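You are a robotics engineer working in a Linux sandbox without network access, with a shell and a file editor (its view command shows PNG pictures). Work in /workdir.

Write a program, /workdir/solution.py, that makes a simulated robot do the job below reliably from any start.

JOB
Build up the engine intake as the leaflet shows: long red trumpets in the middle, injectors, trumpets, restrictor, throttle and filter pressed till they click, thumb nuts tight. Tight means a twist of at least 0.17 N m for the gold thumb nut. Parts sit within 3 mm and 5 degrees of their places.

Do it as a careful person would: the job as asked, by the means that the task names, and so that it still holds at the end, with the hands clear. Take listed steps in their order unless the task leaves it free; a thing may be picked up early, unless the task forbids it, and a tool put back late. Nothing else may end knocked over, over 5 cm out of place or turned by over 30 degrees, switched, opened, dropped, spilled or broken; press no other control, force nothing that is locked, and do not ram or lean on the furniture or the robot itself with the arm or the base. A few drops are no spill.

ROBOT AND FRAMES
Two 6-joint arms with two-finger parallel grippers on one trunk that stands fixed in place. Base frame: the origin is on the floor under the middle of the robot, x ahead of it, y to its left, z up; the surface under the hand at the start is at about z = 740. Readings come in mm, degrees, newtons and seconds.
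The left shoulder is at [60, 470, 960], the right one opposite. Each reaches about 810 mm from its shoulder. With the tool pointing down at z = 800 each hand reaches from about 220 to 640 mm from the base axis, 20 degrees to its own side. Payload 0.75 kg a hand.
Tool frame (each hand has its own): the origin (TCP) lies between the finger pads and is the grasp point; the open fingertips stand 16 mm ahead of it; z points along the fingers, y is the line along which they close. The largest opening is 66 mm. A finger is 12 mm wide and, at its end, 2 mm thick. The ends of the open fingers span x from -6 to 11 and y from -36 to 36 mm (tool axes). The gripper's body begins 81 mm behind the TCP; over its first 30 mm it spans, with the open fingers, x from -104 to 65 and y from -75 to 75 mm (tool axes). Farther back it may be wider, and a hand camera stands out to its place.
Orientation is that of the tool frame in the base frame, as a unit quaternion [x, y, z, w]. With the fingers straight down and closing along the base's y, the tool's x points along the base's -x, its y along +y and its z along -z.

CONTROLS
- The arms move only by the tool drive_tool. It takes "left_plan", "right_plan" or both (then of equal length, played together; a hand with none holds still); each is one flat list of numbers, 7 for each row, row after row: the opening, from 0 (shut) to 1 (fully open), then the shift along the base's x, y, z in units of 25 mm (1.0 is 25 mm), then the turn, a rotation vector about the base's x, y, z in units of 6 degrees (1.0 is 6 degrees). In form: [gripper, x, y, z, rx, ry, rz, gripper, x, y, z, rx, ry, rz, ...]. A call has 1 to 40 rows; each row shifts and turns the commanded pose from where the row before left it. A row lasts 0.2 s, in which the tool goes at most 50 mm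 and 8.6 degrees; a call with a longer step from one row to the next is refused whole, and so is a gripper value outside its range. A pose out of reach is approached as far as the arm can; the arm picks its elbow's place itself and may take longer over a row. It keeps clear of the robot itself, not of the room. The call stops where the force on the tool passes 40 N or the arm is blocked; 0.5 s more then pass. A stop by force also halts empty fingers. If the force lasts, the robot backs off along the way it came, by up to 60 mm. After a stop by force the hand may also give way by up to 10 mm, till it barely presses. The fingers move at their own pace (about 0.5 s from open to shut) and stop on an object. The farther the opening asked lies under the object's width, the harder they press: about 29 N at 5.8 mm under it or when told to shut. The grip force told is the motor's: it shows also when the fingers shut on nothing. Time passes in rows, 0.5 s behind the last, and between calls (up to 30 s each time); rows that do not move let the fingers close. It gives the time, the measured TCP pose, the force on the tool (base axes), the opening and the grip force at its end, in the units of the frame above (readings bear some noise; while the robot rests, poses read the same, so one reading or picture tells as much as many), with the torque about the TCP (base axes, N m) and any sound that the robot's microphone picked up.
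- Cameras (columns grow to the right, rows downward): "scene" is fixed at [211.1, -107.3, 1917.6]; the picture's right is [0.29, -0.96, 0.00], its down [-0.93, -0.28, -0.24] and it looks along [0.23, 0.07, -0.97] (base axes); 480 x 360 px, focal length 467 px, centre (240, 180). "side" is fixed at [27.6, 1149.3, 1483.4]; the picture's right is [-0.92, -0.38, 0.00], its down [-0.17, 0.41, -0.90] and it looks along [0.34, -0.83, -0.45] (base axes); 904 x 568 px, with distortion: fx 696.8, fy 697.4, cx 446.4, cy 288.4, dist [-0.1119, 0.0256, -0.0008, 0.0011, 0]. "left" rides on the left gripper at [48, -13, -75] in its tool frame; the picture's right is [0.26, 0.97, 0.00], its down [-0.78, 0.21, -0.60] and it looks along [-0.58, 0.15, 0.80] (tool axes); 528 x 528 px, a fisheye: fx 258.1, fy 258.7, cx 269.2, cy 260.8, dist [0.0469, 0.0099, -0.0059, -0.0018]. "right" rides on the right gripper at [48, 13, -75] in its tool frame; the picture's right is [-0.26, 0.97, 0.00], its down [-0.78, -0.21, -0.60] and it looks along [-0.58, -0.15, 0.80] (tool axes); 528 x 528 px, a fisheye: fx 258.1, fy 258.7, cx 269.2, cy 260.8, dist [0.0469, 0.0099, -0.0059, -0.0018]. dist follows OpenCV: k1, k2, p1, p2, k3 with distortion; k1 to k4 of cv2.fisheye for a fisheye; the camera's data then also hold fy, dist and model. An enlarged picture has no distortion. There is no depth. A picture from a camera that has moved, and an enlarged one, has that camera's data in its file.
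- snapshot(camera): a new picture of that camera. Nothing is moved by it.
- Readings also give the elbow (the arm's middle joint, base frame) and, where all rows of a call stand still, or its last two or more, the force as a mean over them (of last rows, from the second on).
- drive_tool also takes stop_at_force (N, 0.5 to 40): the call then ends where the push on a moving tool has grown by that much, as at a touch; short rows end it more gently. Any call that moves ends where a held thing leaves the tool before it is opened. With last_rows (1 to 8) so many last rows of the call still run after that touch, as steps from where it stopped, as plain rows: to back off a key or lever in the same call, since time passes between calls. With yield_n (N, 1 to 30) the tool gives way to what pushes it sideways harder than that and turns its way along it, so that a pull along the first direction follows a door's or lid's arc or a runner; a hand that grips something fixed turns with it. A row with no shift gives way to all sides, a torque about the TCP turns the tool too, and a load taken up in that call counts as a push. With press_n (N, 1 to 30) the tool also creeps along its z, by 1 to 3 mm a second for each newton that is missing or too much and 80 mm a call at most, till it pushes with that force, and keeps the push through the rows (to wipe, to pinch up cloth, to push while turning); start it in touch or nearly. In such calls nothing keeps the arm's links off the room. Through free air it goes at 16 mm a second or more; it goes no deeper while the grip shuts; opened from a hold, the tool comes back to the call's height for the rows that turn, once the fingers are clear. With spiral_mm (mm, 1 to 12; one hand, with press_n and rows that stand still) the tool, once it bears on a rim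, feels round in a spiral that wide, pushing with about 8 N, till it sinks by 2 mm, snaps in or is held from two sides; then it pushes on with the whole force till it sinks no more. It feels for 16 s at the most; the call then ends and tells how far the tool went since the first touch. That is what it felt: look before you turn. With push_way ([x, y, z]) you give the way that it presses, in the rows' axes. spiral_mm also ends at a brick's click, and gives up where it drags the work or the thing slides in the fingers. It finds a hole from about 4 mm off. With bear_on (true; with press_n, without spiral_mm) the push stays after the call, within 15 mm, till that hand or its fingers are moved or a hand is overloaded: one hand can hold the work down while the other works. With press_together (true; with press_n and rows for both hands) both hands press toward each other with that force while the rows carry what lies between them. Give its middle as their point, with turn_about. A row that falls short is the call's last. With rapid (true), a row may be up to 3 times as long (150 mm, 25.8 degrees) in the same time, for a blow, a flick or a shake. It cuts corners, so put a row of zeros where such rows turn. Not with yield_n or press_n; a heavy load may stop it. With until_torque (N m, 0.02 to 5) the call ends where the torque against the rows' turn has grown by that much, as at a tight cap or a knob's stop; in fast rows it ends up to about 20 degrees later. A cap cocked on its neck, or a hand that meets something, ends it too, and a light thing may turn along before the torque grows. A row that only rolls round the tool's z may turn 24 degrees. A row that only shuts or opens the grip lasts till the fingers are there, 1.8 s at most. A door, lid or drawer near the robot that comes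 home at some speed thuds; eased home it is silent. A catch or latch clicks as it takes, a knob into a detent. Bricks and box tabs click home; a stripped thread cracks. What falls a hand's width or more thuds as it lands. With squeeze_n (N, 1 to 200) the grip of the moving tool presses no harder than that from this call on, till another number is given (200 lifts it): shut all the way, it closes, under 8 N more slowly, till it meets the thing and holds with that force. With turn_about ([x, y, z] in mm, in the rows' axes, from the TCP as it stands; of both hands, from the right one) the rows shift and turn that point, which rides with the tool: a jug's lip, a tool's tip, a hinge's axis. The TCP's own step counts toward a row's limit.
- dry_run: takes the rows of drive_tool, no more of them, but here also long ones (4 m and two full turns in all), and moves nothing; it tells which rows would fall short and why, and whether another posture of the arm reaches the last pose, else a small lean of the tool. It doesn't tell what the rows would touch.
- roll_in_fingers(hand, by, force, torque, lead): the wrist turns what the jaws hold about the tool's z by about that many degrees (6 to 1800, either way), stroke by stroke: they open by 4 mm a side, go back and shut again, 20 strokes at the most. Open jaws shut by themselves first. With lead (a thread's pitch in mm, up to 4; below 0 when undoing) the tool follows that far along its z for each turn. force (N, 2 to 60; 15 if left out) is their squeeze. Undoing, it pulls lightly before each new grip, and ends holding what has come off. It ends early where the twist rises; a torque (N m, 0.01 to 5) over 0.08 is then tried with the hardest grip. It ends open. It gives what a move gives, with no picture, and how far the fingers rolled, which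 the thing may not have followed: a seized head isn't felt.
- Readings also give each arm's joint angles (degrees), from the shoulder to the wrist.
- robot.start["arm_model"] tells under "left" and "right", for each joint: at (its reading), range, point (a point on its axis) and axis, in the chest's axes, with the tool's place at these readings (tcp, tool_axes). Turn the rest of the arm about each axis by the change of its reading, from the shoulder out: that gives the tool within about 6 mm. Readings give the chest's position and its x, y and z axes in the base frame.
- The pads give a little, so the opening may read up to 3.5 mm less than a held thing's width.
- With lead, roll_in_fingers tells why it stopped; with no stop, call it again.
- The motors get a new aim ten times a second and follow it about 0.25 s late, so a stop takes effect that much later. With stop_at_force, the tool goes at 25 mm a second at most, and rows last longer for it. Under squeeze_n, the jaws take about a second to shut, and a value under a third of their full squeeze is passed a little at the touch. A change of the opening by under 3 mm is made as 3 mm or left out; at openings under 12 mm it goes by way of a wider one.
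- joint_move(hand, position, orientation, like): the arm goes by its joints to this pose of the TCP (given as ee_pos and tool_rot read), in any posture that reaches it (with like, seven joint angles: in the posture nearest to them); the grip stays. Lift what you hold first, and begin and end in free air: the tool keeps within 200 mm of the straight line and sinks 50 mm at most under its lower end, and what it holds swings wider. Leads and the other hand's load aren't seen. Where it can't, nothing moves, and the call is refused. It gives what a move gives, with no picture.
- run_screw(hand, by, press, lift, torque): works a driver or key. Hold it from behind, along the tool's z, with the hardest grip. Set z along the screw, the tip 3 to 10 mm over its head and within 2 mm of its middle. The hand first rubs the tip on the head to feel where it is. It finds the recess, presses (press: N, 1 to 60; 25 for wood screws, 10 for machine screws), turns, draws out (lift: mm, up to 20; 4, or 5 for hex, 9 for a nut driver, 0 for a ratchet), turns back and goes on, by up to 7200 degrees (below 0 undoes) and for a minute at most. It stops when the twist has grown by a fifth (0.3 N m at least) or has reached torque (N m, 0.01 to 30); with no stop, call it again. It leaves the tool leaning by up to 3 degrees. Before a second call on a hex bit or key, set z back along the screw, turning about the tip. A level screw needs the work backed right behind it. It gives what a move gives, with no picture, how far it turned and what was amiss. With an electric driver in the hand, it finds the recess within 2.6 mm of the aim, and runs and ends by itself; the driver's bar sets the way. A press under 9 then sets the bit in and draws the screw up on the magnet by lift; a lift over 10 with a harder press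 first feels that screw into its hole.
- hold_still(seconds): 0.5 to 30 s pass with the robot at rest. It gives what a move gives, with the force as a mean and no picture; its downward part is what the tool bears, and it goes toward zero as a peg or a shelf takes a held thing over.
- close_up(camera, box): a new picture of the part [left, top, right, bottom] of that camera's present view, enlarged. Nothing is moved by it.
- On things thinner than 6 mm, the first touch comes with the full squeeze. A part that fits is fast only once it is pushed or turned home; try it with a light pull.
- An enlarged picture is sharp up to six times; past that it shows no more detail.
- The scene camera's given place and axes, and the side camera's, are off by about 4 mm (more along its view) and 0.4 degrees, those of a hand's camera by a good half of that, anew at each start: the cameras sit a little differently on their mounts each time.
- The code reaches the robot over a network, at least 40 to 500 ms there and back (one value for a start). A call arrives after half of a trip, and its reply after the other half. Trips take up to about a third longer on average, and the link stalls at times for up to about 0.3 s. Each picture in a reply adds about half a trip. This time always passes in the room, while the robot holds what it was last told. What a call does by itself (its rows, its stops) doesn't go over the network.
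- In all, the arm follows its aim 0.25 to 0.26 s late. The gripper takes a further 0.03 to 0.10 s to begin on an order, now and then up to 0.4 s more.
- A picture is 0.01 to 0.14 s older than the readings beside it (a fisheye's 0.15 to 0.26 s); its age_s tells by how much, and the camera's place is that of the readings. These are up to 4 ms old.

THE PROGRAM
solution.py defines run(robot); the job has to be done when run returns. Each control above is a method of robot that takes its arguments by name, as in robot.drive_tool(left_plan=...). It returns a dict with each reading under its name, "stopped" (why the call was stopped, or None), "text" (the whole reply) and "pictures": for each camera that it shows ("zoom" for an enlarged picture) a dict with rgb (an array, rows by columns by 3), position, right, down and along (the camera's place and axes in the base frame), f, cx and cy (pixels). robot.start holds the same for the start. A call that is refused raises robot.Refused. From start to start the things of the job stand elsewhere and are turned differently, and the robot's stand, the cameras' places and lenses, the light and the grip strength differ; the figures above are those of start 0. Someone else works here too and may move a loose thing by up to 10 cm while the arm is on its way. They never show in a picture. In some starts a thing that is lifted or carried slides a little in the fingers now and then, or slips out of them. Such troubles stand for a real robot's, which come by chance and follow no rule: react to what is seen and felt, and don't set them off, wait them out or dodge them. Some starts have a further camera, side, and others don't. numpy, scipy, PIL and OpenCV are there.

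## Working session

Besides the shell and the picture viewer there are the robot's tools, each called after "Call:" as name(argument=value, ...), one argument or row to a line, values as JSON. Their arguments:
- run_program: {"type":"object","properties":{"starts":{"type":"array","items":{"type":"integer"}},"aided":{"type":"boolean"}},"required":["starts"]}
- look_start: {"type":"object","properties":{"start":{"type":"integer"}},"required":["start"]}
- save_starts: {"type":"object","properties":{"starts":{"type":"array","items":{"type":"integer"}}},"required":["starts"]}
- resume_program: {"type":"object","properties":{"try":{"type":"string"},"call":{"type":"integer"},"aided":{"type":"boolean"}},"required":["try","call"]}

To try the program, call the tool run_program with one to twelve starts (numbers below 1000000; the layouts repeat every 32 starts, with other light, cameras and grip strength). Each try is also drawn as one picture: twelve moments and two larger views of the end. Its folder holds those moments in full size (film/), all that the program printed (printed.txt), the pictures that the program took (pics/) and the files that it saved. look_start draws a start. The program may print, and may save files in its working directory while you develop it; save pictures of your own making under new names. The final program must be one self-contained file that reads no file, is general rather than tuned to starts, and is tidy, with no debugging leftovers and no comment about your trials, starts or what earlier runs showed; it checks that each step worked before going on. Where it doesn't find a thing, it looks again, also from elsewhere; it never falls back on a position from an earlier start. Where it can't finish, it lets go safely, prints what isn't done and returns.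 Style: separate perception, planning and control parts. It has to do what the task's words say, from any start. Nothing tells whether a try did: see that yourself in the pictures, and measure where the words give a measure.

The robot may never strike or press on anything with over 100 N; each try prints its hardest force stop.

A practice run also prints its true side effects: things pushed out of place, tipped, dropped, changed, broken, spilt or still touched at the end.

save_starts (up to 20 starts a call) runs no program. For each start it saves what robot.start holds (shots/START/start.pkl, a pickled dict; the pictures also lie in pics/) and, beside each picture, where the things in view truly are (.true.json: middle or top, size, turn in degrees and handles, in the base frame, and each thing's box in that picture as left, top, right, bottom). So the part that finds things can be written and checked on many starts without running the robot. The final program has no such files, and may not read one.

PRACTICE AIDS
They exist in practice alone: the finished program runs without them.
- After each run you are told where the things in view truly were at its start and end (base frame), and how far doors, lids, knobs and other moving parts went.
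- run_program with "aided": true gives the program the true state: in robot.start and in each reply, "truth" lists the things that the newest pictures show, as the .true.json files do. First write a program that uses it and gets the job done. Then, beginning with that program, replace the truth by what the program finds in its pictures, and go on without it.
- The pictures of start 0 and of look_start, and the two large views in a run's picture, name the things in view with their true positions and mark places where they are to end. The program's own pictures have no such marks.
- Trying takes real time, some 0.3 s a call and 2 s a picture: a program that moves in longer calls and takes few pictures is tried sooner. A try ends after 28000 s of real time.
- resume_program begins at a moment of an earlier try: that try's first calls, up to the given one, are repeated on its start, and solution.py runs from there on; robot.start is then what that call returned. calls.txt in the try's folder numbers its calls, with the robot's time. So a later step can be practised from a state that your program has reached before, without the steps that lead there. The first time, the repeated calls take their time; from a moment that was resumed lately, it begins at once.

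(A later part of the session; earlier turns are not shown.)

```bash
cd /workdir && cat src/d_vision.py
```

```text
# ======================================================================================
# Perception: pictures and the fitting of shapes to their edges
# ======================================================================================
class View:
    """A picture with its lens; T is the camera's pose."""

    def __init__(self, rgb, T, focal, centre, fisheye=None):
        self.rgb, self.T, self.fisheye = rgb, T, fisheye
        self.focal, self.centre = np.array(focal, float), np.array(centre, float)
        self.size = np.array(rgb.shape[1::-1])
        self._slopes, self._fields = None, {}

    @classmethod
    def of(cls, picture):
        """The view of a picture as the robot gives it."""
        axes = Rotation.from_matrix(np.c_[picture["right"], picture["down"], picture["along"]]).as_matrix()
        fisheye = np.array(picture["dist"]) if picture.get("model") == "fisheye" else None
        centre = np.array([picture["cx"], picture["cy"]]) - (0.5 if fisheye is None else 0.0)
        return cls(picture["rgb"], pose(axes, picture["position"]), (picture["f"], picture.get("fy", picture["f"])), centre, fisheye)

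    def shrunk(self, factor):
        size = np.round(self.size * factor).astype(int)
        scale = size / self.size
        return View(cv2.resize(self.rgb, tuple(size), interpolation=cv2.INTER_AREA), self.T, self.focal * scale,
                    (self.centre + 0.5) * scale - 0.5, self.fisheye)

    def matrix(self):
        return np.array([[self.focal[0], 0, self.centre[0]], [0, self.focal[1], self.centre[1]], [0, 0, 1]])

    def pixels(self, P):
        """Where points in the camera's frame show."""
        if self.fisheye is None:
            return P[..., :2] / np.maximum(P[..., 2:], 1e-3) * self.focal + self.centre
        r = length(P[..., :2]) + 1e-9
        angle = np.minimum(np.arctan2(r, P[..., 2]), 1.4)
        bent = angle * np.polyval(np.r_[self.fisheye[::-1], 1], angle ** 2)
        return P[..., :2] * (bent / r)[..., None] * self.focal + self.centre

    def project(self, points):
        return self.pixels(apply(inv(self.T), points))

    def contains(self, uv, margin=5):
        inside = ((uv > margin) & (uv < self.size - 1 - margin)).all(-1)
        if self.fisheye is not None:
            inside &= length((uv - self.centre) / self.focal) < 1.11
        return inside

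    def slopes(self):
        """The gradient of the light along u and along v, and the gain that makes it a contrast."""
        if self._slopes is None:
            light = cv2.GaussianBlur(((self.rgb.astype(np.float32) + 6) / 128) ** 2.2, (0, 0), 0.8)
            level = cv2.GaussianBlur(light.mean(2), (0, 0), 3.0)[..., None]
            grey = light.mean(2, keepdims=True)
            light = grey + 1.4 * (light - grey)
            self._slopes = [cv2.Scharr(light, cv2.CV_32F, 1 - k, k) / 32 for k in (0, 1)] + [58 * level ** -0.7]
        return self._slopes

    def field(self, blur):
        """Edge strength (0 to 1) times exp(2i * the direction of the edge's normal)."""
        if 0 not in self._fields:
            du, dv, gain = self.slopes()
            du, dv = du * gain, dv * gain
            uu, vv, uv = (du * du).mean(2), (dv * dv).mean(2), (du * dv).mean(2)
            self._fields[0] = np.dstack([uu - vv, 2 * uv]) / (uu + vv + EDGE_CONTRAST ** 2)[..., None]
        if blur not in self._fields:
            self._fields[blur] = cv2.GaussianBlur(self._fields[0], (0, 0), blur)
        return self._fields[blur].view(np.complex64)[..., 0]


EDGE_CONTRAST = 3.0
SIGHT_STEPS = np.r_[0.8, 1.6, np.arange(2.5, 30, 1.6), np.arange(30, 200, 3.0)]


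def unhidden(points, eye, bodies):
    """Which points can be seen from the eye."""
    rays = eye - points
    far = length(rays)
    way = points[:, None] + (rays / far[:, None])[:, None] * np.minimum(SIGHT_STEPS, far[:, None] - 5)[..., None]
    seen = np.ones(len(points), bool)
    for body in bodies:
        if seen.any():
            seen[seen] = body.distance(way[seen], 0.0).min(1) > -0.25
    return seen


class Fit:
    """A shape fitted to a picture. T is its pose, support the share of its edges that lie on
    edges of the picture, and info the inverse covariance of T in the frame of the search."""

    def __init__(self, T, support=0.0, count=0, info=np.zeros((6, 6)), twist=np.zeros(6)):
        self.T, self.support, self.count, self.info, self.twist = T, support, count, info, twist


class EdgeFitter:
    """Finds the pose of solids near a guess. The pose may differ from the guess by a twist in
    the frame `pivot`, with the standard deviations `sigma`."""

    def __init__(self, view, solids, guess, sigma, pivot=None, hiders=(), riders=(), step=None, keep=None):
        self.view, self.solids, self.guess, self.sigma = view, solids, guess, np.maximum(sigma, 1e-6)
        self.pivot = guess if pivot is None else pivot
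        self.hiders, self.riders, self.keep = list(hiders), riders, keep
        self.step = step or 3.5 * length(view.T[:3, 3] - guess[:3, 3]) / view.focal[0]

    def pose_at(self, twist):
        return self.pivot @ nudge(twist) @ inv(self.pivot) @ self.guess

    def sample(self, twist):
        """Picks the edge points that show at this twist; tells whether there are enough."""
        T, eye = self.pose_at(twist), self.view.T[:3, 3]
        found = [e for solid in self.solids for e in solid.edges(apply(inv(T), eye), self.step)]
        points, tangents = (np.vstack(part) for part in zip(*found))
        world = apply(T, points)
        shown = self.view.contains(self.view.project(world))
        if self.keep is not None:
            shown &= self.keep(world)
        carried = [Body(body.solids, T @ inv(self.guess) @ body.T) for body in self.riders]
        shown[shown] = unhidden(world[shown], eye, self.hiders + [Body(self.solids, T)] + carried)
        self.points, self.tangents = points[shown], tangents[shown]
        return len(self.points) >= 8

    def image(self, twist):
        """The pixels of the edge points, their normals, and the pixels' change per sigma."""
        to_camera = inv(self.view.T)
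        local = apply(inv(self.pivot) @ self.guess, self.points)
        at = lambda t, P: self.view.pixels(apply(to_camera @ self.pivot @ nudge(t), P))
        uv = at(twist, local)
        along = at(twist, local + 0.1 * self.tangents @ (inv(self.pivot) @ self.guess)[:3, :3].T) - uv
        normals = np.c_[along[:, 1], -along[:, 0]] / (length(along)[:, None] + 1e-9)
        change = np.stack([(at(twist + 1e-3 * s, local) - uv) * 1e3 for s in np.diag(self.sigma)], -1)
        return uv, normals, change

    def candidates(self, twist, reach, blur, count):
        """The best-scoring twists on a grid; reach is in pixels, or None for the whole prior."""
        uv, normals, change = self.image(twist)
        thin = np.linspace(0, len(uv) - 1, min(len(uv), 260)).astype(int)
        uv, normals, change = uv[thin], normals[thin], change[thin]
        across = np.einsum("nk,nkj->nj", normals, change)
        ways = np.linalg.svd(across, full_matrices=False)[2]
        gains = ((across @ ways.T) ** 4).mean(0) ** 0.25
        spans = 2.6 * gains if reach is None else np.minimum(2.6 * gains, reach)
        while np.prod(2 * np.floor(spans / (1.4 * blur) + 0.4) + 1) > 16000:
            blur = round(blur * 1.25, 1)
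        ticks = [np.arange(-n, n + 1) * 1.4 * blur / g for n, g in zip(np.floor(spans / (1.4 * blur) + 0.4), gains + 1e-9)]
        grid = np.stack(np.meshgrid(*ticks), -1).reshape(-1, 6) @ ways
        grid = grid[length(grid + twist / self.sigma) < max(3.4, length(twist / self.sigma) + 0.1)]
        u, v = (np.clip((uv[:, k] + 0.5 + grid @ change[:, k].T).astype(int), 0, self.view.size[k] - 1) for k in (0, 1))
        turn = ((normals[:, 0] - 1j * normals[:, 1]) ** 2).astype(np.complex64)
        score = (self.view.field(blur)[v, u] @ turn).real / len(uv)
        score *= np.exp(-0.012 * ((grid + twist / self.sigma) ** 2).sum(1))
        best = []
        for _ in range(count):
            k = score.argmax()
            if np.isfinite(score[k]):
                best.append(twist + grid[k] * self.sigma)
                score[length((grid - grid[k]) @ ways.T * gains) < 2.5 * blur] = -np.inf
        return best, blur

    def offsets(self, uv, normals, window):
        """For each point the distance along its normal to the likeliest edge, and its weight."""
        t = np.arange(-2.5 * window - 1, 2.5 * window + 1.01, 0.5)
        where = (uv[:, None] + t[:, None] * normals[:, None]).astype(np.float32)
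        du, dv, gain = (cv2.remap(s, where, None, cv2.INTER_CUBIC) for s in self.view.slopes())
        across = length(du * normals[:, None, :1] + dv * normals[:, None, 1:]) / np.sqrt(3)
        along = length(du * normals[:, None, 1:] - dv * normals[:, None, :1]) / np.sqrt(3)
        middle = across[:, 1:-1]
        peak = (middle >= across[:, :-2]) & (middle > across[:, 2:]) & (middle > 1.8 * along[:, 1:-1])
        contrast = np.abs(middle * gain[:, 1:-1])
        strength = peak * contrast ** 2 / (contrast ** 2 + EDGE_CONTRAST ** 2)
        k = (strength * contrast ** 0.3 * np.exp(-0.5 * (t[1:-1] / window) ** 2)).argmax(1)
        rows = np.arange(len(uv))
        a, b, c = (across[rows, k + j] for j in range(3))
        return t[k + 1] + 0.25 * np.clip((a - c) / np.minimum(a - 2 * b + c, -1e-6), -1, 1), strength[rows, k]

    def polish(self, twist, windows):
        for window in windows:
            uv, normals, change = self.image(twist)
            gap, strength = self.offsets(uv, normals, window)
            J = np.einsum("nk,nkj->nj", normals, change)
            now, move = twist / self.sigma, np.zeros(6)
            for _ in range(3):
                miss = gap - J @ move
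                weight = strength / (1 + (miss / (0.6 * window)) ** 2) ** 2
                weight *= min(0.5, 120 / len(uv)) / window ** 2
                info = J.T @ (weight[:, None] * J)
                move = np.linalg.solve(info + np.eye(6), J.T @ (weight * gap) - now)
            twist = twist + move * self.sigma
        support = np.mean(strength * np.exp(-0.5 * (miss / 0.8) ** 2))
        return Fit(self.pose_at(twist), support, len(uv), info / np.outer(self.sigma, self.sigma), twist)

    def run(self, tries=4):
        if not self.sample(np.zeros(6)):
            return Fit(self.guess)
        merit = lambda fit: fit.support * np.exp(-0.012 * length(fit.twist / self.sigma) ** 2)
        starts, first_blur = self.candidates(np.zeros(6), None, 1.5, tries)
        fits = []
        for twist in starts:
            blur = first_blur
            if not self.sample(twist):
                continue
            while blur > 1.5:
                (twist,), blur = self.candidates(twist, 1.3 * blur, max(1.5, round(blur / 2, 1)), 1)
            fits.append(self.polish(twist, (2.0, 1.5, 1.0)))
        if not fits or not self.sample(max(fits, key=merit).twist):
            return Fit(self.guess)
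        best = self.polish(max(fits, key=merit).twist, (1.0,))
        if tries > 1:
            _, ways = np.linalg.eigh(best.info * np.outer(self.sigma, self.sigma))
            across = np.einsum("nk,nkj->nj", *self.image(best.twist)[1:])
            for way in ways.T:
                size = 4.0 / (np.abs(across @ way).max() + 1e-9)
                for step in (-size, size) if size < 2.5 else ():
                    best = max(best, self.polish(best.twist + step * way * self.sigma, (2.0, 1.5, 1.0)), key=merit)
        return self.polish(best.twist, (1.0, 0.8)) if self.sample(best.twist) else Fit(self.guess)


def best_turn(view, thing, hiders):
    """The pose of a thing with a round body, turned about its axis to where its other solids fit best."""
    body, *details = thing.solids
    scores = []
    for turn in np.arange(-180, 180, 4) * DEG:
        fitter = EdgeFitter(view, details, spun(thing.T, turn), np.zeros(6), hiders=[Body([body], thing.T), *hiders], step=1.0)
        if fitter.sample(np.zeros(6)):
            uv, normals, _ = fitter.image(np.zeros(6))
            u, v = np.round(uv).astype(int).T
            scores.append(((view.field(1.5)[v, u] @ (normals[:, 0] - 1j * normals[:, 1]) ** 2).real / np.sqrt(len(uv)), turn))
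    return spun(thing.T, max(scores, default=(0, 0))[1])


def spin_doubt(kind):
    """By how many degrees a thing may be turned about its axis from where it is thought to be."""
    return 5 if kind in (INJECTOR, THROTTLE, NUT) else 1.5 if kind.period else 0


def best(fits):
    return max(fits, key=lambda fit: fit.support, default=Fit(None))


def fit_resting(view, kind, guess, shift, tilt_deg, hiders, body_only=False, tries=4):
    """Fits a thing that stands or lies within about `shift` (x, y, z) of a guess."""
    solids, spin = (kind.solids[:1], 0) if body_only else (kind.solids, spin_doubt(kind))
    turns = (tilt_deg, tilt_deg, spin) if abs(guess[2, 2]) > 0.7 else (spin, 4, 2 * shift[0])
    pivot = upright(*apply(guess, kind.middle), np.arctan2(guess[1, 2], guess[0, 2]))
    return EdgeFitter(view, solids, guess, spread(shift, turns), pivot, hiders).run(tries)


def fit_any_spin(view, kind, guess, shift, tilt_deg, hiders):
    """Like fit_resting, for a thing that may be turned about its axis by any angle."""
    if kind in (INJECTOR, THROTTLE):
        guess = best_turn(view, Thing(kind, fit_resting(view, kind, guess, shift, tilt_deg, hiders, True).T), hiders)
    return fit_resting(view, kind, guess, shift, tilt_deg, hiders)
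```

```bash
cd /workdir && cat src/e_survey.py src/h_bench.py
```

```text
# ======================================================================================
# Perception: the table as the scene camera shows it
# ======================================================================================
WORK_AREA = np.array([[200.0, -600.0], [820.0, 600.0]])
LOOKING_DOWN = np.array([[0.0, -1.0, 0.0], [-1.0, 0.0, 0.0], [0.0, 0.0, -1.0]])


def painted(rgb, paint):
    """Which pixels have a hue in the given range and at least the given saturation."""
    hue, saturation, _ = cv2.split(cv2.cvtColor(rgb.astype(np.float32) / 255, cv2.COLOR_RGB2HSV))
    return ((hue - paint[0]) % 360 <= paint[1] - paint[0]) & (saturation >= paint[2])


def plan_view(tiles, mm_per_pixel=0.8):
    """Joins enlarged pictures of one camera into a picture that looks straight down."""
    T = pose(LOOKING_DOWN, tiles[0].T[:3, 3])
    focal = (T[2, 3] - TABLE_Z) / mm_per_pixel
    spanned = apply(inv(T), [(*corner, TABLE_Z + z) for corner in WORK_AREA for z in (0, 80)])
    spanned = spanned[:, :2] / spanned[:, 2:] * focal
    width, height = np.ptp(spanned, axis=0).astype(int) // 2 * 2
    view = View(np.zeros((height, width, 3), np.uint8), T, (focal, focal), -spanned.min(0))
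    for tile in tiles:
        warp = tile.matrix() @ tile.T[:3, :3].T @ LOOKING_DOWN @ np.linalg.inv(view.matrix())
        warped = lambda image, how: cv2.warpPerspective(image, warp, (width, height), flags=how | cv2.WARP_INVERSE_MAP)
        inside = warped(np.pad(np.ones(tile.size[::-1] - 4, np.uint8), 2), cv2.INTER_NEAREST) > 0
        view.rgb[inside] = warped(tile.rgb, cv2.INTER_CUBIC)[inside]
    return view


class Survey:
    """Finds things that stand on the table in a picture that looks straight down."""

    def __init__(self, view):
        self.view = view
        self.field = view.field(2.0)[::2, ::2]
        self.colours = cv2.GaussianBlur(view.rgb, (0, 0), 0.8)[::2, ::2]
        red, green, blue = cv2.split(cv2.GaussianBlur(view.rgb, (0, 0), 1.2).astype(np.float32) + 1)
        greenness = (2 * green - red - blue) / (red + green + blue)
        self.greenness = greenness / np.median(greenness[green > 1])
        top = cv2.morphologyEx(np.uint8(self.greenness[::2, ::2] > 0.6), cv2.MORPH_OPEN, np.ones((9, 9), np.uint8))
        outline = max(cv2.findContours(top, cv2.RETR_EXTERNAL, cv2.CHAIN_APPROX_SIMPLE)[0], key=cv2.contourArea)
        self.table = cv2.fillConvexPoly(np.zeros_like(top), cv2.convexHull(outline), 1)

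    def on_table(self, cell, height=0.0):
        """The point at a height above the table that shows in a cell."""
        ray = LOOKING_DOWN @ np.r_[(2 * np.array(cell) - self.view.centre) / self.view.focal, 1]
        return self.view.T[:3, 3] + ray * (self.view.T[2, 3] - TABLE_Z - height)

    def table_top(self):
        corners = np.array([self.on_table(cell)[:2] for cell in cv2.convexHull(cv2.findNonZero(self.table))[:, 0]])
        return Slab(corners[ConvexHull(corners).vertices], -1000, 3000)

    def clear_of(self, bodies):
        """Which cells show the table and none of the bodies."""
        clear = self.table.copy()
        for body in bodies:
            for corners in body.corners():
                cv2.fillConvexPoly(clear, cv2.convexHull((self.view.project(corners) / 2).astype(np.int32)), 0)
        return clear

    def stencil(self, kind, yaw):
        """The edges of the kind's face, as they would show in the field, and the area within them."""
        below = upright(*self.view.T[:2, 3], TABLE_Z, yaw)
        points, tangents = (np.vstack(a) for a in zip(*[e for s in kind.solids for e in s.edges(1000 * UP, 1.4)]))
        level = np.abs(points[:, 2] - kind.face) < 1
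        cells = np.round((self.view.project(apply(below, points[level])) - self.view.centre) / 2).astype(int)
        along = tangents[level] @ below[:3, :3].T @ LOOKING_DOWN
        half = np.abs(cells).max(0)
        edges, area = np.zeros(2 * half[::-1] + 1, np.complex64), np.zeros(2 * half[::-1] + 1, np.float32)
        np.add.at(edges, tuple((cells + half).T[::-1]), (along[:, 1] - 1j * along[:, 0]) ** 2 / len(cells))
        cv2.fillConvexPoly(area, cv2.convexHull((cells + half).astype(np.int32)), 1)
        return edges, area / area.sum()

    def guesses(self, kind, known, most):
        """The poses at which the kind's face fits best."""
        slide = lambda image, stencil: cv2.filter2D(np.float32(image), -1, np.float32(stencil), borderType=cv2.BORDER_CONSTANT)
        yaws = np.arange(-90, 90, 3) * DEG if kind.period == np.pi else np.arange(-8, 9, 2) * DEG if kind is JIG else [0.0]
        colour = None if kind.paint is None else painted(self.colours, kind.paint)
        scores = []
        for yaw in yaws:
            edges, area = self.stencil(kind, yaw)
            score = slide(self.field.real, edges.real) + slide(self.field.imag, edges.imag)
            scores.append(score if colour is None else score * np.minimum(slide(colour, area) * 3, 1))
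        score, turn = np.max(scores, 0) * self.clear_of(known), np.argmax(scores, 0)
        for _ in range(most):
            row, column = np.unravel_index(score.argmax(), score.shape)
            if score[row, column] < 0.08:
                break
            yield upright(*self.on_table((column, row), kind.face)[:2], TABLE_Z, yaws[turn[row, column]])
            cv2.circle(score, (int(column), int(row)), int(kind.high[0]), 0, -1)

    def ground(self, cell, known):
        """The height above the table of what would show in a cell."""
        heights = np.arange(200.0, 0, -1)
        ray = np.array([self.on_table(cell, height) for height in heights])
        return max(heights[np.min([body.distance(ray, 1.0) for body in known], 0) < 0], default=0.0)

    def patches(self, kind, known):
        """Where a thing would rest that accounts for a patch of its colour or, if it has none, of any but the table's."""
        shown = self.greenness[::2, ::2] < 0.6 if kind.paint is None else painted(self.colours, kind.paint)
        beneath = () if kind.paint is None else (JIG, RACK) if kind is INJECTOR else (JIG,)
        shown = np.uint8(shown) & self.clear_of([thing for thing in known if thing.kind not in beneath])
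        _, _, sizes, middles = cv2.connectedComponentsWithStats(cv2.morphologyEx(shown, cv2.MORPH_OPEN, np.ones((3, 3), np.uint8)))
        shares = sizes[1:, cv2.CC_STAT_AREA] * 1.6 ** 2 / (2 * kind.high[0] * kind.height)
        for k in [k for k in np.argsort(np.abs(np.log(shares))) if 0.2 < shares[k] < 4][:4]:
            level = self.ground(middles[k + 1], known)
            yield np.r_[self.on_table(middles[k + 1], level + min(kind.height / 2, kind.high[0]))[:2], TABLE_Z + level]

    def toppled(self, kind, known):
        """Fits of a kind that lies or stands on its head."""
        postures = [pose(rot_z(yaw)) @ kind.lying for yaw in np.arange(0, 360, 20) * DEG] + [kind.flipped] * (kind not in (PILLAR, INJECTOR))
        for point in self.patches(kind, known):
            rough = best(fit_resting(self.view, kind, shifted(T, point), (4, 4, 1), 1, known, True, 2) for T in postures)
            fit = fit_any_spin(self.view, kind, rough.T, (1.5, 1.5, 1), 1, known)
            yield Fit(fit.T, fit.support * (0.88 if fit.T[2, 2] < -0.7 else 1.15))

    def find(self, kind, known, count, astray=False):
        """Up to `count` things of a kind that are not among the known ones; only those astray may have toppled."""
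        sigma = spread((2, 2, 0.5), (0, 0, 1.5 if kind.high[1] > 100 else 0))
        guesses = free_slots(known) if kind is INJECTOR else list(self.guesses(kind, known, count + 3))
        if astray and kind.lying is not None and kind is not INJECTOR:
            guesses += [pose(p=point) for point in self.patches(kind, known)]
        fits = [EdgeFitter(self.view, kind.solids, guess, sigma, hiders=known).run(1) for guess in guesses]
        if astray and kind.lying is not None:
            fits += self.toppled(kind, known)
        found = []
        for fit in sorted(fits, key=lambda fit: -fit.support):
            thing = Thing(kind, fit.T, astray)
            if len(found) < count and fit.support > 0.3 and all(length(thing.middle - other.middle) > 1.5 * kind.high[0] for other in found):
                found.append(Thing(kind, best_turn(self.view, thing, []), astray) if kind is THROTTLE else thing)
        return found

    def shows(self, thing, others):
        """Whether a thing is still where it was."""
        return fit_resting(self.view, thing.kind, thing.T, (2.5, 2.5, 0.5), 0.3, others, tries=2).support > 0.3

    def find_leaflet(self, jig):
        """The leaflet is fitted to the border of the green table top, so that its print doesn't count."""
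        grey = np.clip((self.greenness - 0.45) * 400, 0, 120) + 60
        view = View(np.dstack([grey] * 3).astype(np.uint8), self.view.T, self.view.focal, self.view.centre)
        shown = lambda points: (points[:, 0] < WORK_AREA[1, 0] - 10) & (points[:, 2] < TABLE_Z + 150)
        fit = EdgeFitter(view, LEAFLET.solids, jig.T @ pose(p=(150, 0, 0)), spread((35, 35, 0.5), (0, 0, 7)), keep=shown).run(6)
        return Thing(LEAFLET, fit.T)


# ======================================================================================
# Perception: what is where
# ======================================================================================
LOOSE_KINDS = (RAIL, RACK, COVER, INJECTOR, SHORT, LONG, RESTRICTOR, NUT, FILTER, THROTTLE, PILLAR)
SEEN, SURE = 0.36, 0.5   # the support of a fit that counts, and of one that needs no second look


def squashed(kind, across, share):
    """The solids of a kind, narrowed in one direction to a share of their width."""
    return [Laid(solid, pose(np.eye(3) - max(1 - share, 0) * np.outer(across, across))) for solid in kind.solids]


def best_fit(fit_near, guess):
    """Fits a thing near a guess; where that is poor, also near the outcome of a wider search."""
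    fit = fit_near(guess, 1)
    return fit if fit.support > SURE else best([fit, fit_near(fit_near(guess, 3).T, 1)])


class Bench:
    """What is known of the things on the table, and the looks that keep it up to date."""

    def __init__(self, robot):
        self.robot = robot
        self.things, self.jig, self.table = [], None, None

    def others(self, *left_out):
        return [thing for thing in self.things if thing not in left_out]

    def loose(self, kind):
        return [thing for thing in self.things if thing.kind is kind and thing.seat is None]

    def occupant(self, seat):
        return next((thing for thing in self.things if thing.seat is seat), None)

    def scene_view(self):
        whole = View.of(self.robot.start["pictures"]["scene"])
        tile = whole.size / 3 + 2
        area = whole.project(np.array([(x, y, TABLE_Z) for x in np.arange(220, 800, 20) for y in np.arange(-540, 541, 20)], float))
        tiles = []
        for corner in itertools.product(*[np.linspace(0, size - side, 3) for size, side in zip(whole.size, tile)]):
            if ((area > corner) & (area < corner + tile)).all(1).any():
                box = [float(v) for v in (*corner, *(corner + tile))]
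                tiles.append(View.of(self.robot.close_up(camera="scene", box=box)["pictures"]["zoom"]))
        return plan_view(tiles)

    def missing(self, kind):
        return kind.count - sum(thing.kind is kind for thing in self.things)

    def forget(self, thing):
        self.things = self.others(thing)

    def survey(self):
        """Brings what is known up to date by the scene camera. The arms have to be out of the way."""
        survey = Survey(self.scene_view())
        self.things = [thing for thing in self.things
                       if thing.kind not in LOOSE_KINDS or thing.seat or survey.shows(thing, self.others(thing))]
        self.add_missing(survey)

    def survey_from(self, arm):
        """Looks for what is missing with a hand's camera."""
        camera = arm.calibration.camera(arm.q)
        self.add_missing(Survey(plan_view([arm.look(apply(camera, (0, 0, 100)), 64)[0]])))

    def add_missing(self, survey):
        astray = self.jig is not None
        if self.jig is None:
            self.jig = next(iter(survey.find(JIG, [], 1)), None)
            if self.jig is None:
                return
            self.table = survey.table_top()
            self.things = [self.jig, survey.find_leaflet(self.jig), Thing(STAND, upright(0, 0, TABLE_Z))]
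        for kind in LOOSE_KINDS:
            if self.missing(kind):
                self.things += survey.find(kind, self.things, self.missing(kind), astray)

    def sight_jig(self, arm, shift, turn_deg):
        """Learns from a look at the jig where the hand truly is."""
        view, q = arm.look()
        tool = arm.calibration.tool(q)
        hiders = [fingers(tool, arm.opening)] + self.others(self.jig)
        fit = EdgeFitter(view, JIG.solids, self.jig.T, spread(shift, turn_deg), pivot=tool, hiders=hiders, step=2.0).run(5)
        if fit.support > SEEN:
            arm.calibration.learn(q, fit, self.jig.T)

    def look_at(self, arm, thing, margin, around=None):
        """A picture of a thing that the hand is above, or of a spot on it, and the bodies that may hide it."""
        kind = thing.kind
        view, q = arm.look(thing.middle, length(kind.high - kind.low) / 2 + margin) if around is None else arm.look(around, margin)
        return view, [fingers(arm.calibration.tool(q), arm.opening)] + self.others(thing)

    def inspect(self, arm, thing, shift, tilt_deg, around=None):
        """Fits a thing that the hand is above."""
        view, hiders = self.look_at(arm, thing, 2.5 * shift if around is None else 45, around)
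        fit = fit_resting(view, thing.kind, thing.T, (shift, shift, 2), tilt_deg, hiders)
        if thing.kind is THROTTLE and fit.support < SURE:
            return best([fit, fit_any_spin(view, thing.kind, fit.T, (shift, shift, 2), tilt_deg, hiders)])
        return fit

    def check_loose(self, arm, thing):
        """Looks where a thing is that the hand is about to take and, if it is astray, which end is which."""
        kind = thing.kind
        if thing.astray and kind.lying is not None:
            view, hiders = self.look_at(arm, thing, 12)
            guesses = [thing.T] if kind is PILLAR or kind is INJECTOR and standing(thing.T) else [thing.T, thing.T @ kind.flipped]
            fit = best(fit_any_spin(view, kind, T, (4, 4, 2), 1, hiders) for T in guesses)
        else:
            fit = self.inspect(arm, thing, 4, 0.3)
        if fit.support < SEEN:
            self.forget(thing)
            raise Mishap(f"the {kind.name} is not where it was")
        thing.T, thing.astray = fit.T, False

    def find_load(self, arm):
        """Looks how the load lies in the fingers; tells whether it shows there."""
        kind = arm.load.kind

        def fit_near(guess, doubt):
            view, q = arm.look(apply(arm.tool @ guess, kind.middle), length(kind.high - kind.low) / 2 + 6 * doubt)
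            tool = arm.calibration.tool(q)
            solids = squashed(kind, guess[1, :3], (arm.opening + 0.8) / arm.grip.width) if kind.soft else kind.solids
            fit = EdgeFitter(view, solids, tool @ guess, spread((2, 1, 2), (1.5, 3, spin_doubt(kind))) * doubt,
                             pivot=tool @ pose(rot_y(np.arctan2(guess[0, 2], guess[2, 2])), PINCH),
                             hiders=[fingers(tool, arm.opening)] + self.others(arm.load)).run()
            return Fit(inv(tool) @ fit.T, fit.support)

        fit = best_fit(fit_near, arm.in_tool)
        if fit.support > SEEN:
            arm.in_tool, arm.load.T = fit.T, arm.tool @ fit.T
        return fit.support > SEEN

    def check_load(self, arm):
        if not self.find_load(arm):
            raise Mishap(f"the {arm.load.kind.name} doesn't show in the fingers")

    def find_seat(self, arm, seat):
        """Where a seat is, after a look at the part that takes it."""
        goal = self.jig.T @ seat.T
        for host in (thing for thing in self.things if thing.kind is seat.host):
            mouth = (0, 0, host.kind.height)
            fit = self.inspect(arm, host, 1.5, 0.3, apply(host.T, mouth))
            if fit.support > SEEN:
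                goal = shifted(goal, apply(fit.T, mouth) - apply(self.jig.T @ host.seat.T, mouth))
        return goal

    def check_seated(self, arm, part):
        """Looks at a part that was set on the jig; returns how far it stands above its seat. One that
        fails this twice running counts as loose again."""
        goal = self.jig.T @ part.seat.T
        for doubt in (1, 2):
            fit = self.inspect(arm, part, 1.2 * doubt, 0.6 * doubt)
            off = inv(goal) @ fit.T
            if fit.support > SEEN and length(off[:2, 3]) < 3.5 and off[2, 3] < part.seat.rest + 3.5 and tilt_of(off) < 4 * DEG:
                part.T, part.astray = upright(*fit.T[:3, 3], yaw_of(fit.T)), False
                return off[2, 3]
        if part.astray and not part.clicked:
            part.seat = None
        part.astray = True
        raise Mishap(f"the {part.kind.name} isn't in its place")
```

```bash
cd /workdir && cat src/f_plan.py
```

```text
# ======================================================================================
# Planning
# ======================================================================================
LONGEST_REACH = 582.0
PICK_LIFT, RELAY_COST, LOWEST_PINCH = 40.0, 6.0, TABLE_Z + 11
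EASY_ELBOW, LOOSE_TOP = 60 * DEG, TABLE_Z + 78
JOINT_RANGE = np.array([[-100, -60, 31, -115, 16, -165], [100, 67, 150, 115, 120, 165]]) * DEG
SLANTS, ALL_ROUND = np.arange(-180, 180, 5) * DEG, np.arange(-180, 180, 10)
# The least and the most lean of the tool, and the most that its heading differs from the arm's own.
USUAL, UTMOST = (8 * DEG, 62 * DEG, 92 * DEG), (-62 * DEG, 77 * DEG, 165 * DEG)


class Grip:
    """A way to hold a kind: the height of the pinch on its axis, its width there, the spins of the tool about
    that axis (degrees), its weight, the squeeze, and the push that it gets in this grip (N). With a roll
    (degrees) the jaws close on it out of level."""

    spot = PINCH

    def __init__(self, height, width, spins=ALL_ROUND, weight=0.4, squeeze=200, push=0, slack=12.0, roll=0):
        self.height, self.width, self.spins, self.roll = height, width, np.multiply(spins, DEG), roll * DEG
        self.weight, self.squeeze, self.push = weight, squeeze, push
        self.opening = min(width + slack, FULL_OPENING)

    def poses(self, T, roll=0.0):
        """The tool's poses on a thing at T, for each slant against its axis and each spin."""
        point, R = apply(T, (0, 0, self.height)), T[:3, :3] @ hand_turn(self.spins, roll, SLANTS[:, None])
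        poses = np.tile(np.eye(4), (*R.shape[:2], 1, 1))
        poses[..., :3, :3], poses[..., :3, 3] = R, np.r_[point[:2], max(point[2], LOWEST_PINCH)] - R @ self.spot
        return poses


class Press(Grip):
    """How the fingertips bear on a kind that clicks: at which height and how far apart. To reach a shoulder
    they pass the neck above it with some slack."""

    spot = TIP

    def __init__(self, height, width, spins=ALL_ROUND, slack=0.0):
        super().__init__(height, width, spins, slack=slack)


GRIPS = {
    INJECTOR: Grip(33, 16, (-6, 0, 6), push=20),
    PILLAR: Grip(40, 18),
    RAIL: Grip(12, 22, (-90, 90), 1.3),
    NUT: Grip(11.5, 22.5, weight=0.1),
    SHORT: Grip(31, 52),
    LONG: Grip(45, 52),
    COVER: Grip(74.5, 46, weight=3.3),
    RESTRICTOR: Grip(55, 43.5),
    THROTTLE: Grip(38.4, 35.8, weight=0.9, slack=7.5),
    FILTER: Grip(59.5, 49, squeeze=14),
}
# Grips with which a thing is stood up or taken out of a tight spot, but not fitted.
SPARE_GRIPS = {
    INJECTOR: [Grip(52, 12)],
    PILLAR: [Grip(43, 18, roll=25), Grip(43, 18, roll=-25)],
    RAIL: [Grip(14, 22, (-90, 90), 1.3, roll=roll) for roll in (-15, 15)],
    NUT: [Grip(4.5, 22.5, weight=0.1)],
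    SHORT: [Grip(5, 42)],
    LONG: [Grip(5, 42)],
    RESTRICTOR: [Grip(8, 43.5)],
    THROTTLE: [Grip(0.6, 35.8, weight=0.9, slack=7.5)],
    FILTER: [Grip(4, 57, squeeze=14)],
}
PRESSES = {
    INJECTOR: Press(41, 0, (-6, 0, 6), slack=22),
    SHORT: Press(36, 44),
    LONG: Press(50, 44),
    RESTRICTOR: Press(59, 37.7),
    THROTTLE: Press(29.4, 38, slack=6),
    FILTER: Press(62.3, 14),
}


def ease(q):
    """How far joint angles stay from the ends of their useful range; negative if beyond."""
    return np.minimum(q - JOINT_RANGE[0], JOINT_RANGE[1] - q).min(-1)


def stretch(q):
    """How much straighter than is good the elbow is; there the friction shows as a large force."""
    return np.maximum(EASY_ELBOW - q[..., 2], 0)


def clearance(balls, poses, bodies, within, floor=TABLE_Z - 2):
    """For each pose, the least gap between balls that ride with it and the floor or the bodies."""
    poses = np.reshape(poses, (-1, 4, 4))
    centres = balls[:, :3] @ poses[:, :3, :3].transpose(0, 2, 1) + poses[:, None, :3, 3]
    gaps = centres[..., 2] - floor
    low, high = centres.min((0, 1)), centres.max((0, 1))
    reach = within + balls[:, 3].max()
    for body in bodies:
        corners = np.vstack(body.corners())
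        if (corners.min(0) - reach < high).all() and (corners.max(0) + reach > low).all():
            gaps = np.minimum(gaps, body.distance(centres, reach))
    return np.minimum((gaps - balls[:, 3]).min(1), within)


def has_room(arm, T, obstacles):
    """Whether the arm can take the hand, as it is now, to a pose, and the hand touches nothing there."""
    balls = hand_balls(arm.opening, arm.mount[:3, 3])
    return ease(arm.calibration.joints(T)) > -4 * DEG and clearance(balls, T, obstacles, 6.0)[0] > 0


def skin(kind):
    """Points that mark the bottom, the middle and the top of a kind."""
    grid = np.stack(np.meshgrid(*[np.linspace(a, b, int((b - a) / 14) + 2) for a, b in zip(kind.low[:2], kind.high[:2])],
                                [0, kind.height / 2, kind.height]), -1).reshape(-1, 3)
    if not kind.period:
        grid[:, :2] /= np.maximum(length(grid[:, :2]) / kind.high[0], 1)[:, None]
    return grid


def natural_heading(arm, points):
    return np.arctan2(points[..., 1] - arm.shoulder[1], points[..., 0] - arm.shoulder[0])


def stance_costs(arm, poses, grip, obstacles, lift, limits=UTMOST):
    """What it costs to take each pose with the jaws open and to rise from it by `lift`: infinite if it can't
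    be done, otherwise low where the arm is at ease, the hand has room and no like pose was tried in vain."""
    poses = np.asarray(poses)
    lean, roll = lean_of(poses), np.abs(roll_of(poses))
    askew = np.abs(wrap(heading_of(poses) - natural_heading(arm, poses[..., :3, 3])))
    costs = (askew / (60 * DEG)) ** 2 + ((lean - 22 * DEG) / (22 * DEG)) ** 2 + 3 * (lean > 57 * DEG) + (roll / (15 * DEG)) ** 2
    possible = (lean > limits[0]) & (lean < limits[1]) & (askew < limits[2]) & (roll < 42 * DEG)
    if possible.any():
        joints = np.array([arm.calibration.joints(shifted(poses[possible], rise * UP)) for rise in (0, lift)])
        eases, strains = ease(joints).min(0), stretch(joints).max(0)
        costs[possible] += 3 * np.exp(-eases / (6 * DEG)) + (1 + grip.weight) * (strains / (14 * DEG)) ** 2
        possible[possible.copy()] = eases > 0
    if possible.any():
        balls = hand_balls(grip.opening, arm.mount[:3, 3])
        balls[:, 3] += np.interp(-balls[:, 2], (-10, 70), (0, 4))
        room = np.min([clearance(balls, shifted(poses[possible], rise * UP), obstacles, 6.0) for rise in (0, 12, 25, 45)], 0)
        costs[possible] += np.where(room > 0, (6 - room) ** 2 / 6, np.inf)
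        for tried in arm.tried:
            costs[possible] += [2 * np.exp(-apart(T, tried, 20, 12) ** 2) for T in poses[possible]]
    return np.where(possible, costs, np.inf)


def fouls(arm, poses, grip, body):
    """At which poses the hand touches the thing that it is to grip, on its way down or beside the pinch."""
    gap = lambda opening, rise: clearance(hand_balls(opening, arm.mount[:3, 3]), shifted(poses, rise * UP), [body], 3.0, 0)
    return (gap(grip.width + 3, 0) < 0) | (np.min([gap(grip.opening, rise) for rise in range(0, 60, 8)], 0) < 2)


def lowest(costs):
    return np.unravel_index(costs.argmin(), costs.shape)


def cheapest(transfers):
    return min(transfers, key=lambda transfer: transfer.cost, default=Transfer())


class Transfer:
    """How an arm takes a thing somewhere: the grip, the tool's poses and the thing's at both ends, and the cost."""

    def __init__(self, cost=np.inf, arm=None, thing=None, grip=None, pick=None, place=None, goal=None):
        self.cost, self.arm, self.thing, self.grip = cost, arm, thing, grip
        self.pick, self.place, self.origin, self.goal = pick, place, thing and thing.T, goal
        self.final = True

    def then(self, rest):
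        """Makes this the first leg of a longer way."""
        self.cost, self.final = self.cost + RELAY_COST + rest.cost, False
        return self


class Planner:
    """Plans transfers among things that stand still."""

    def __init__(self, arms, things, table):
        self.arms, self.things, self.table, self.known = arms, things, table, {}

    def around(self, thing):
        return [other for other in self.things if other is not thing]

    def stances(self, arm, thing, grip, T, lift, limits, roll=0.0):
        """The tool's poses on a thing at T, and their costs."""
        key = (arm, grip, T.tobytes(), limits, roll)
            poses = grip.poses(T, roll)
            costs = stance_costs(arm, poses, grip, self.around(thing), lift, limits)
            fine = np.isfinite(costs)
            if not grip.roll and fine.any():
                costs[fine] += np.where(fouls(arm, poses[fine], grip, Body(thing.solids, T)), np.inf, 0)
            self.known[key] = poses, costs

    def transfer(self, arm, thing, grip, source, goal, lift, limits=USUAL):
        """The best way for an arm to take a thing from one pose to another, which it enters from `lift` above."""
        picks, pick_costs = self.stances(arm, thing, grip, source, PICK_LIFT, limits, grip.roll)
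        period, options = thing.kind.period if standing(goal) else 0, []
        for turn in np.arange(0, 6.2, period or 7) if np.isfinite(pick_costs).any() else ():
            places, place_costs = self.stances(arm, thing, grip, spun(goal, turn), lift, limits)
            costs = pick_costs[:, :, None] + place_costs[:, None, :]
            slant, a, b = lowest(np.where(np.eye(len(grip.spins)), costs, np.inf) if period else costs)
            if np.isfinite(costs[slant, a, b]) and (a == b or not period):
                reached = spun(goal, turn + grip.spins[b] - grip.spins[a]) if thing.kind.period else goal
                options.append(Transfer(costs[slant, a, b], arm, thing, grip, picks[slant, a], places[slant, b], reached))
        return cheapest(options)

    def free_spots(self, thing, posture):
        """The poses on the table at which a thing has room in a posture, and what their lack of room costs."""
        kind, spots = thing.kind, []
        period = kind.period if standing(posture) else 2 * np.pi
        for yaw in np.arange(0, period or 0.1, 15 * DEG if period == np.pi else 45 * DEG):
            poses = np.array([upright(x, y, TABLE_Z, yaw) @ posture for x in range(260, 560, 30) for y in range(-390, 391, 30)])
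            points = skin(kind) @ poses[0, :3, :3].T + poses[:, None, :3, 3]
            room = np.min([body.distance(points, 70.0).min(1) for body in self.around(thing)], 0)
            within = np.minimum(-self.table.distance(points).max(1), 60)
            costs = (np.maximum(45 - room, 0) / 20) ** 2 + (70 - room) / 50 + ((60 - within) / 30) ** 2
            spots += [spot for spot, r, w in zip(zip(poses, costs), room, within) if r > 14 and w > 15]
        return spots

    def resting_places(self, thing, arms, posture):
        """Various free poses for a thing in a posture, those first that are handy for all of the arms."""
        if thing.kind is INJECTOR and standing(posture):
            return [upright(*slot[:3, 3], yaw * DEG) for yaw in sorted(ALL_ROUND[::3], key=abs) for slot in free_slots(self.around(thing))]
        key, chosen = (thing, arms, posture.tobytes()), []
            unhandy = lambda T: sum(((length(T[:2, 3] - arm.shoulder[:2]) - 480) / 140) ** 4 for arm in arms)
            for T, _ in sorted(self.free_spots(thing, posture), key=lambda spot: spot[1] + unhandy(spot[0])):
                if len(chosen) < 24 and all(apart(T, other, 55, 10) > 1 for other in chosen):
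                    chosen.append(T)
            self.known[key] = chosen

    def way(self, thing, source, postures, goal, lift, limits):
        """The first leg of the best way to the goal on which a thing is set down in each of the postures in
        turn. It bears the cost of the whole way."""
        main, options = GRIPS[thing.kind], []
        if not postures:
            return cheapest(self.transfer(arm, thing, main, source, goal, lift) for arm in self.arms)
        grips = [main] + SPARE_GRIPS.get(thing.kind, []) * (limits is UTMOST)
        last = min(self.arms, key=lambda arm: self.stances(arm, thing, main, goal, lift, USUAL)[1].min())
        for arm, grip in itertools.product(self.arms, grips):
            if self.stances(arm, thing, grip, source, PICK_LIFT, limits, grip.roll)[1].min() < cheapest(options).cost - RELAY_COST:
                places = self.resting_places(thing, (arm, last if len(postures) == 1 else arm), postures[0])
                legs = (self.transfer(arm, thing, grip, source, T, PICK_LIFT, limits) for T in places)
                legs = (leg.then(self.way(thing, leg.goal, postures[1:], goal, lift, limits)) for leg in legs if leg.arm)
                options += itertools.islice((leg for leg in legs if np.isfinite(leg.cost)), 4 - len(postures))
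        return cheapest(options)

    def next_move(self, candidates, goal, lift):
        """The cheapest transfer that brings one of the candidates to the goal, or on its way there."""
        erect, lying = np.eye(4), candidates[0].kind.lying
        ways = lambda postures, limits: [self.way(thing, thing.T, postures, goal, lift, limits) for thing in candidates]
        best = cheapest(ways([], USUAL))
        if best.cost > RELAY_COST + 3:
            best = cheapest([best] + ways([erect], USUAL))
        for postures in ([erect], [erect, erect], [lying, erect]):
            if best.arm is None and postures[0] is not None:
                best = cheapest(ways(postures, UTMOST))
        return best

    def put_away(self, arm):
        """A pose for the hand's load and one for the tool: where it came from or, if it has shifted too much for that, elsewhere."""
        thing = arm.load
        spins = ALL_ROUND * DEG if thing.kind.lying is not None else [0.0]
        postures = [posture for posture in (np.eye(4), thing.kind.lying) if posture is not None]
        for goal in itertools.chain([thing.move.origin], *(self.resting_places(thing, (arm,), posture) for posture in postures)):
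            places = [spun(goal, spin) @ inv(arm.in_tool) for spin in spins]
            costs = stance_costs(arm, places, arm.grip, self.around(thing), PICK_LIFT)
            if np.isfinite(costs.min()):
                return spun(goal, spins[costs.argmin()]), places[costs.argmin()]
        return thing.move.origin, thing.move.pick


def polar(arm, T):
    """A pose as the wrist's distance, bearing and height from the shoulder, the heading against that
    bearing, the lean and the roll."""
    wrist = T[:3, 3] - T[:3, 2] * WRIST_TO_TCP - arm.shoulder
    bearing = np.arctan2(wrist[1], wrist[0])
    return np.array([length(wrist[:2]), bearing, wrist[2], wrap(heading_of(T) - bearing), lean_of(T), roll_of(T)])


def from_polar(arm, numbers):
    distance, bearing, height, heading, lean, roll = numbers
    distance = min(distance, np.sqrt(LONGEST_REACH ** 2 - height ** 2))
    R = rot_z(bearing + heading) @ rot_x(roll) @ rot_y(np.pi - lean)
    return pose(R, arm.shoulder + (distance * np.cos(bearing), distance * np.sin(bearing), height) + R[:, 2] * WRIST_TO_TCP)


def unfolded(arm, numbers):
    """The pose for polar numbers, with the lean lessened as far as needed to keep the wrist bent."""
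    numbers = np.array(numbers)
    while True:
        T = from_polar(arm, numbers)
        q = arm.calibration.joints(T)
        if numbers[4] < 0 or (q[4] > JOINT_RANGE[0, 4] - 2 * DEG and abs(q[3]) < JOINT_RANGE[1, 3] + 5 * DEG):
            return T
        numbers[4] -= 1 * DEG


def sweep(arm, A, B, step, turn_step):
    """Poses from A (left out) to B on a way that swings about the shoulder."""
    a, b = polar(arm, A), polar(arm, B)
    way = [unfolded(arm, a + (b - a) * t) for t in np.linspace(0, 1, 9)]
    count = int(np.ceil(sum(max(length(Q[:3, 3] - P[:3, 3]) / step, length(rotvec(Q[:3, :3] @ P[:3, :3].T)) / turn_step)
                            for P, Q in zip(way, way[1:]))))
    return [unfolded(arm, a + (b - a) * k / count) for k in range(1, count)] + [B]


def plan_route(arm, goal, balls, obstacles):
    """The corners of a way to the goal: up, across above all that stands or may stand there, and down."""
    start, best = arm.tool, (-np.inf, None)
    raised = lambda T, z: unfolded(arm, polar(arm, shifted(T, (z - T[2, 3]) * UP)))
    at_ends = min(clearance(balls, [start, goal], obstacles, 20.0).min() - 1.0, 15.0)
    top = max(start[2, 3], goal[2, 3])
    for corners in [[goal]] + [[raised(start, z), raised(goal, z), goal] for z in np.arange(top, top + 240, 25)]:
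        across, upright_leg = (15.0, LOOSE_TOP - 10), (min(at_ends, 3.0), TABLE_Z - 2)
        needs = [across] if len(corners) == 1 else [upright_leg, across, upright_leg]
        spare = min(clearance(balls, sweep(arm, A, B, 12.0, 5 * DEG), obstacles, 20.0, floor).min() - need
                    for A, B, (need, floor) in zip([start] + corners, corners, needs))
        if spare >= 0:
            return corners
        best = max(best, (spare, corners), key=lambda entry: entry[0])
    return best[1]


def plan_press(arms, part, obstacles):
    """The arm and the tool's pose for a press on a part."""
    press = PRESSES[part.kind]
    poses = press.poses(part.T)
    costs = np.array([stance_costs(arm, poses, press, obstacles, PICK_LIFT, USUAL) + 2 * (arm is not part.move.arm) for arm in arms])
    if np.isinf(costs.min()):
        raise Trouble(f"no hand can press on the {part.kind.name}")
    which, slant, spin = lowest(costs)
    return arms[which], poses[slant, spin]


def plan_strokes(arms, nut, obstacles):
    """The arm, the lean and the first and last heading for the best strokes that screw a nut down. A stroke
    spans an odd number of half flutes, so that a nut that has followed it looks changed."""
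    grip, options = GRIPS[NUT], []
    point = apply(nut, (0, 0, grip.height))
    for arm, lean in itertools.product(arms, np.arange(0, 56, 5) * DEG):
        headings = natural_heading(arm, point) + np.arange(90, -91, -5) * DEG
        poses = [hand_pose(point, heading, lean) for heading in headings]
        free = np.isfinite(stance_costs(arm, poses, grip, obstacles, 14))
        strains = stretch(np.array([arm.calibration.joints(T) for T in poses]))
        for strain in np.arange(0, 21, 4) * DEG:
            for a, b in np.flatnonzero(np.diff(np.r_[0, free & (strains <= strain), 0])).reshape(-1, 2):
                for span in np.arange(1.5, min((headings[a] - headings[b - 1]) / FLUTE + 0.01, 7)) * FLUTE:
                    merit = np.log(span) - lean / (80 * DEG) - (strain / (16 * DEG)) ** 2
                    options.append((merit, arm, lean, (headings[a] + headings[b - 1]) / 2, span))
    if not options:
        raise Trouble("no hand can get at the nut")
    _, arm, lean, middle, span = max(options, key=lambda option: option[0])
    return arm, lean, middle + span / 2, middle - span / 2
```

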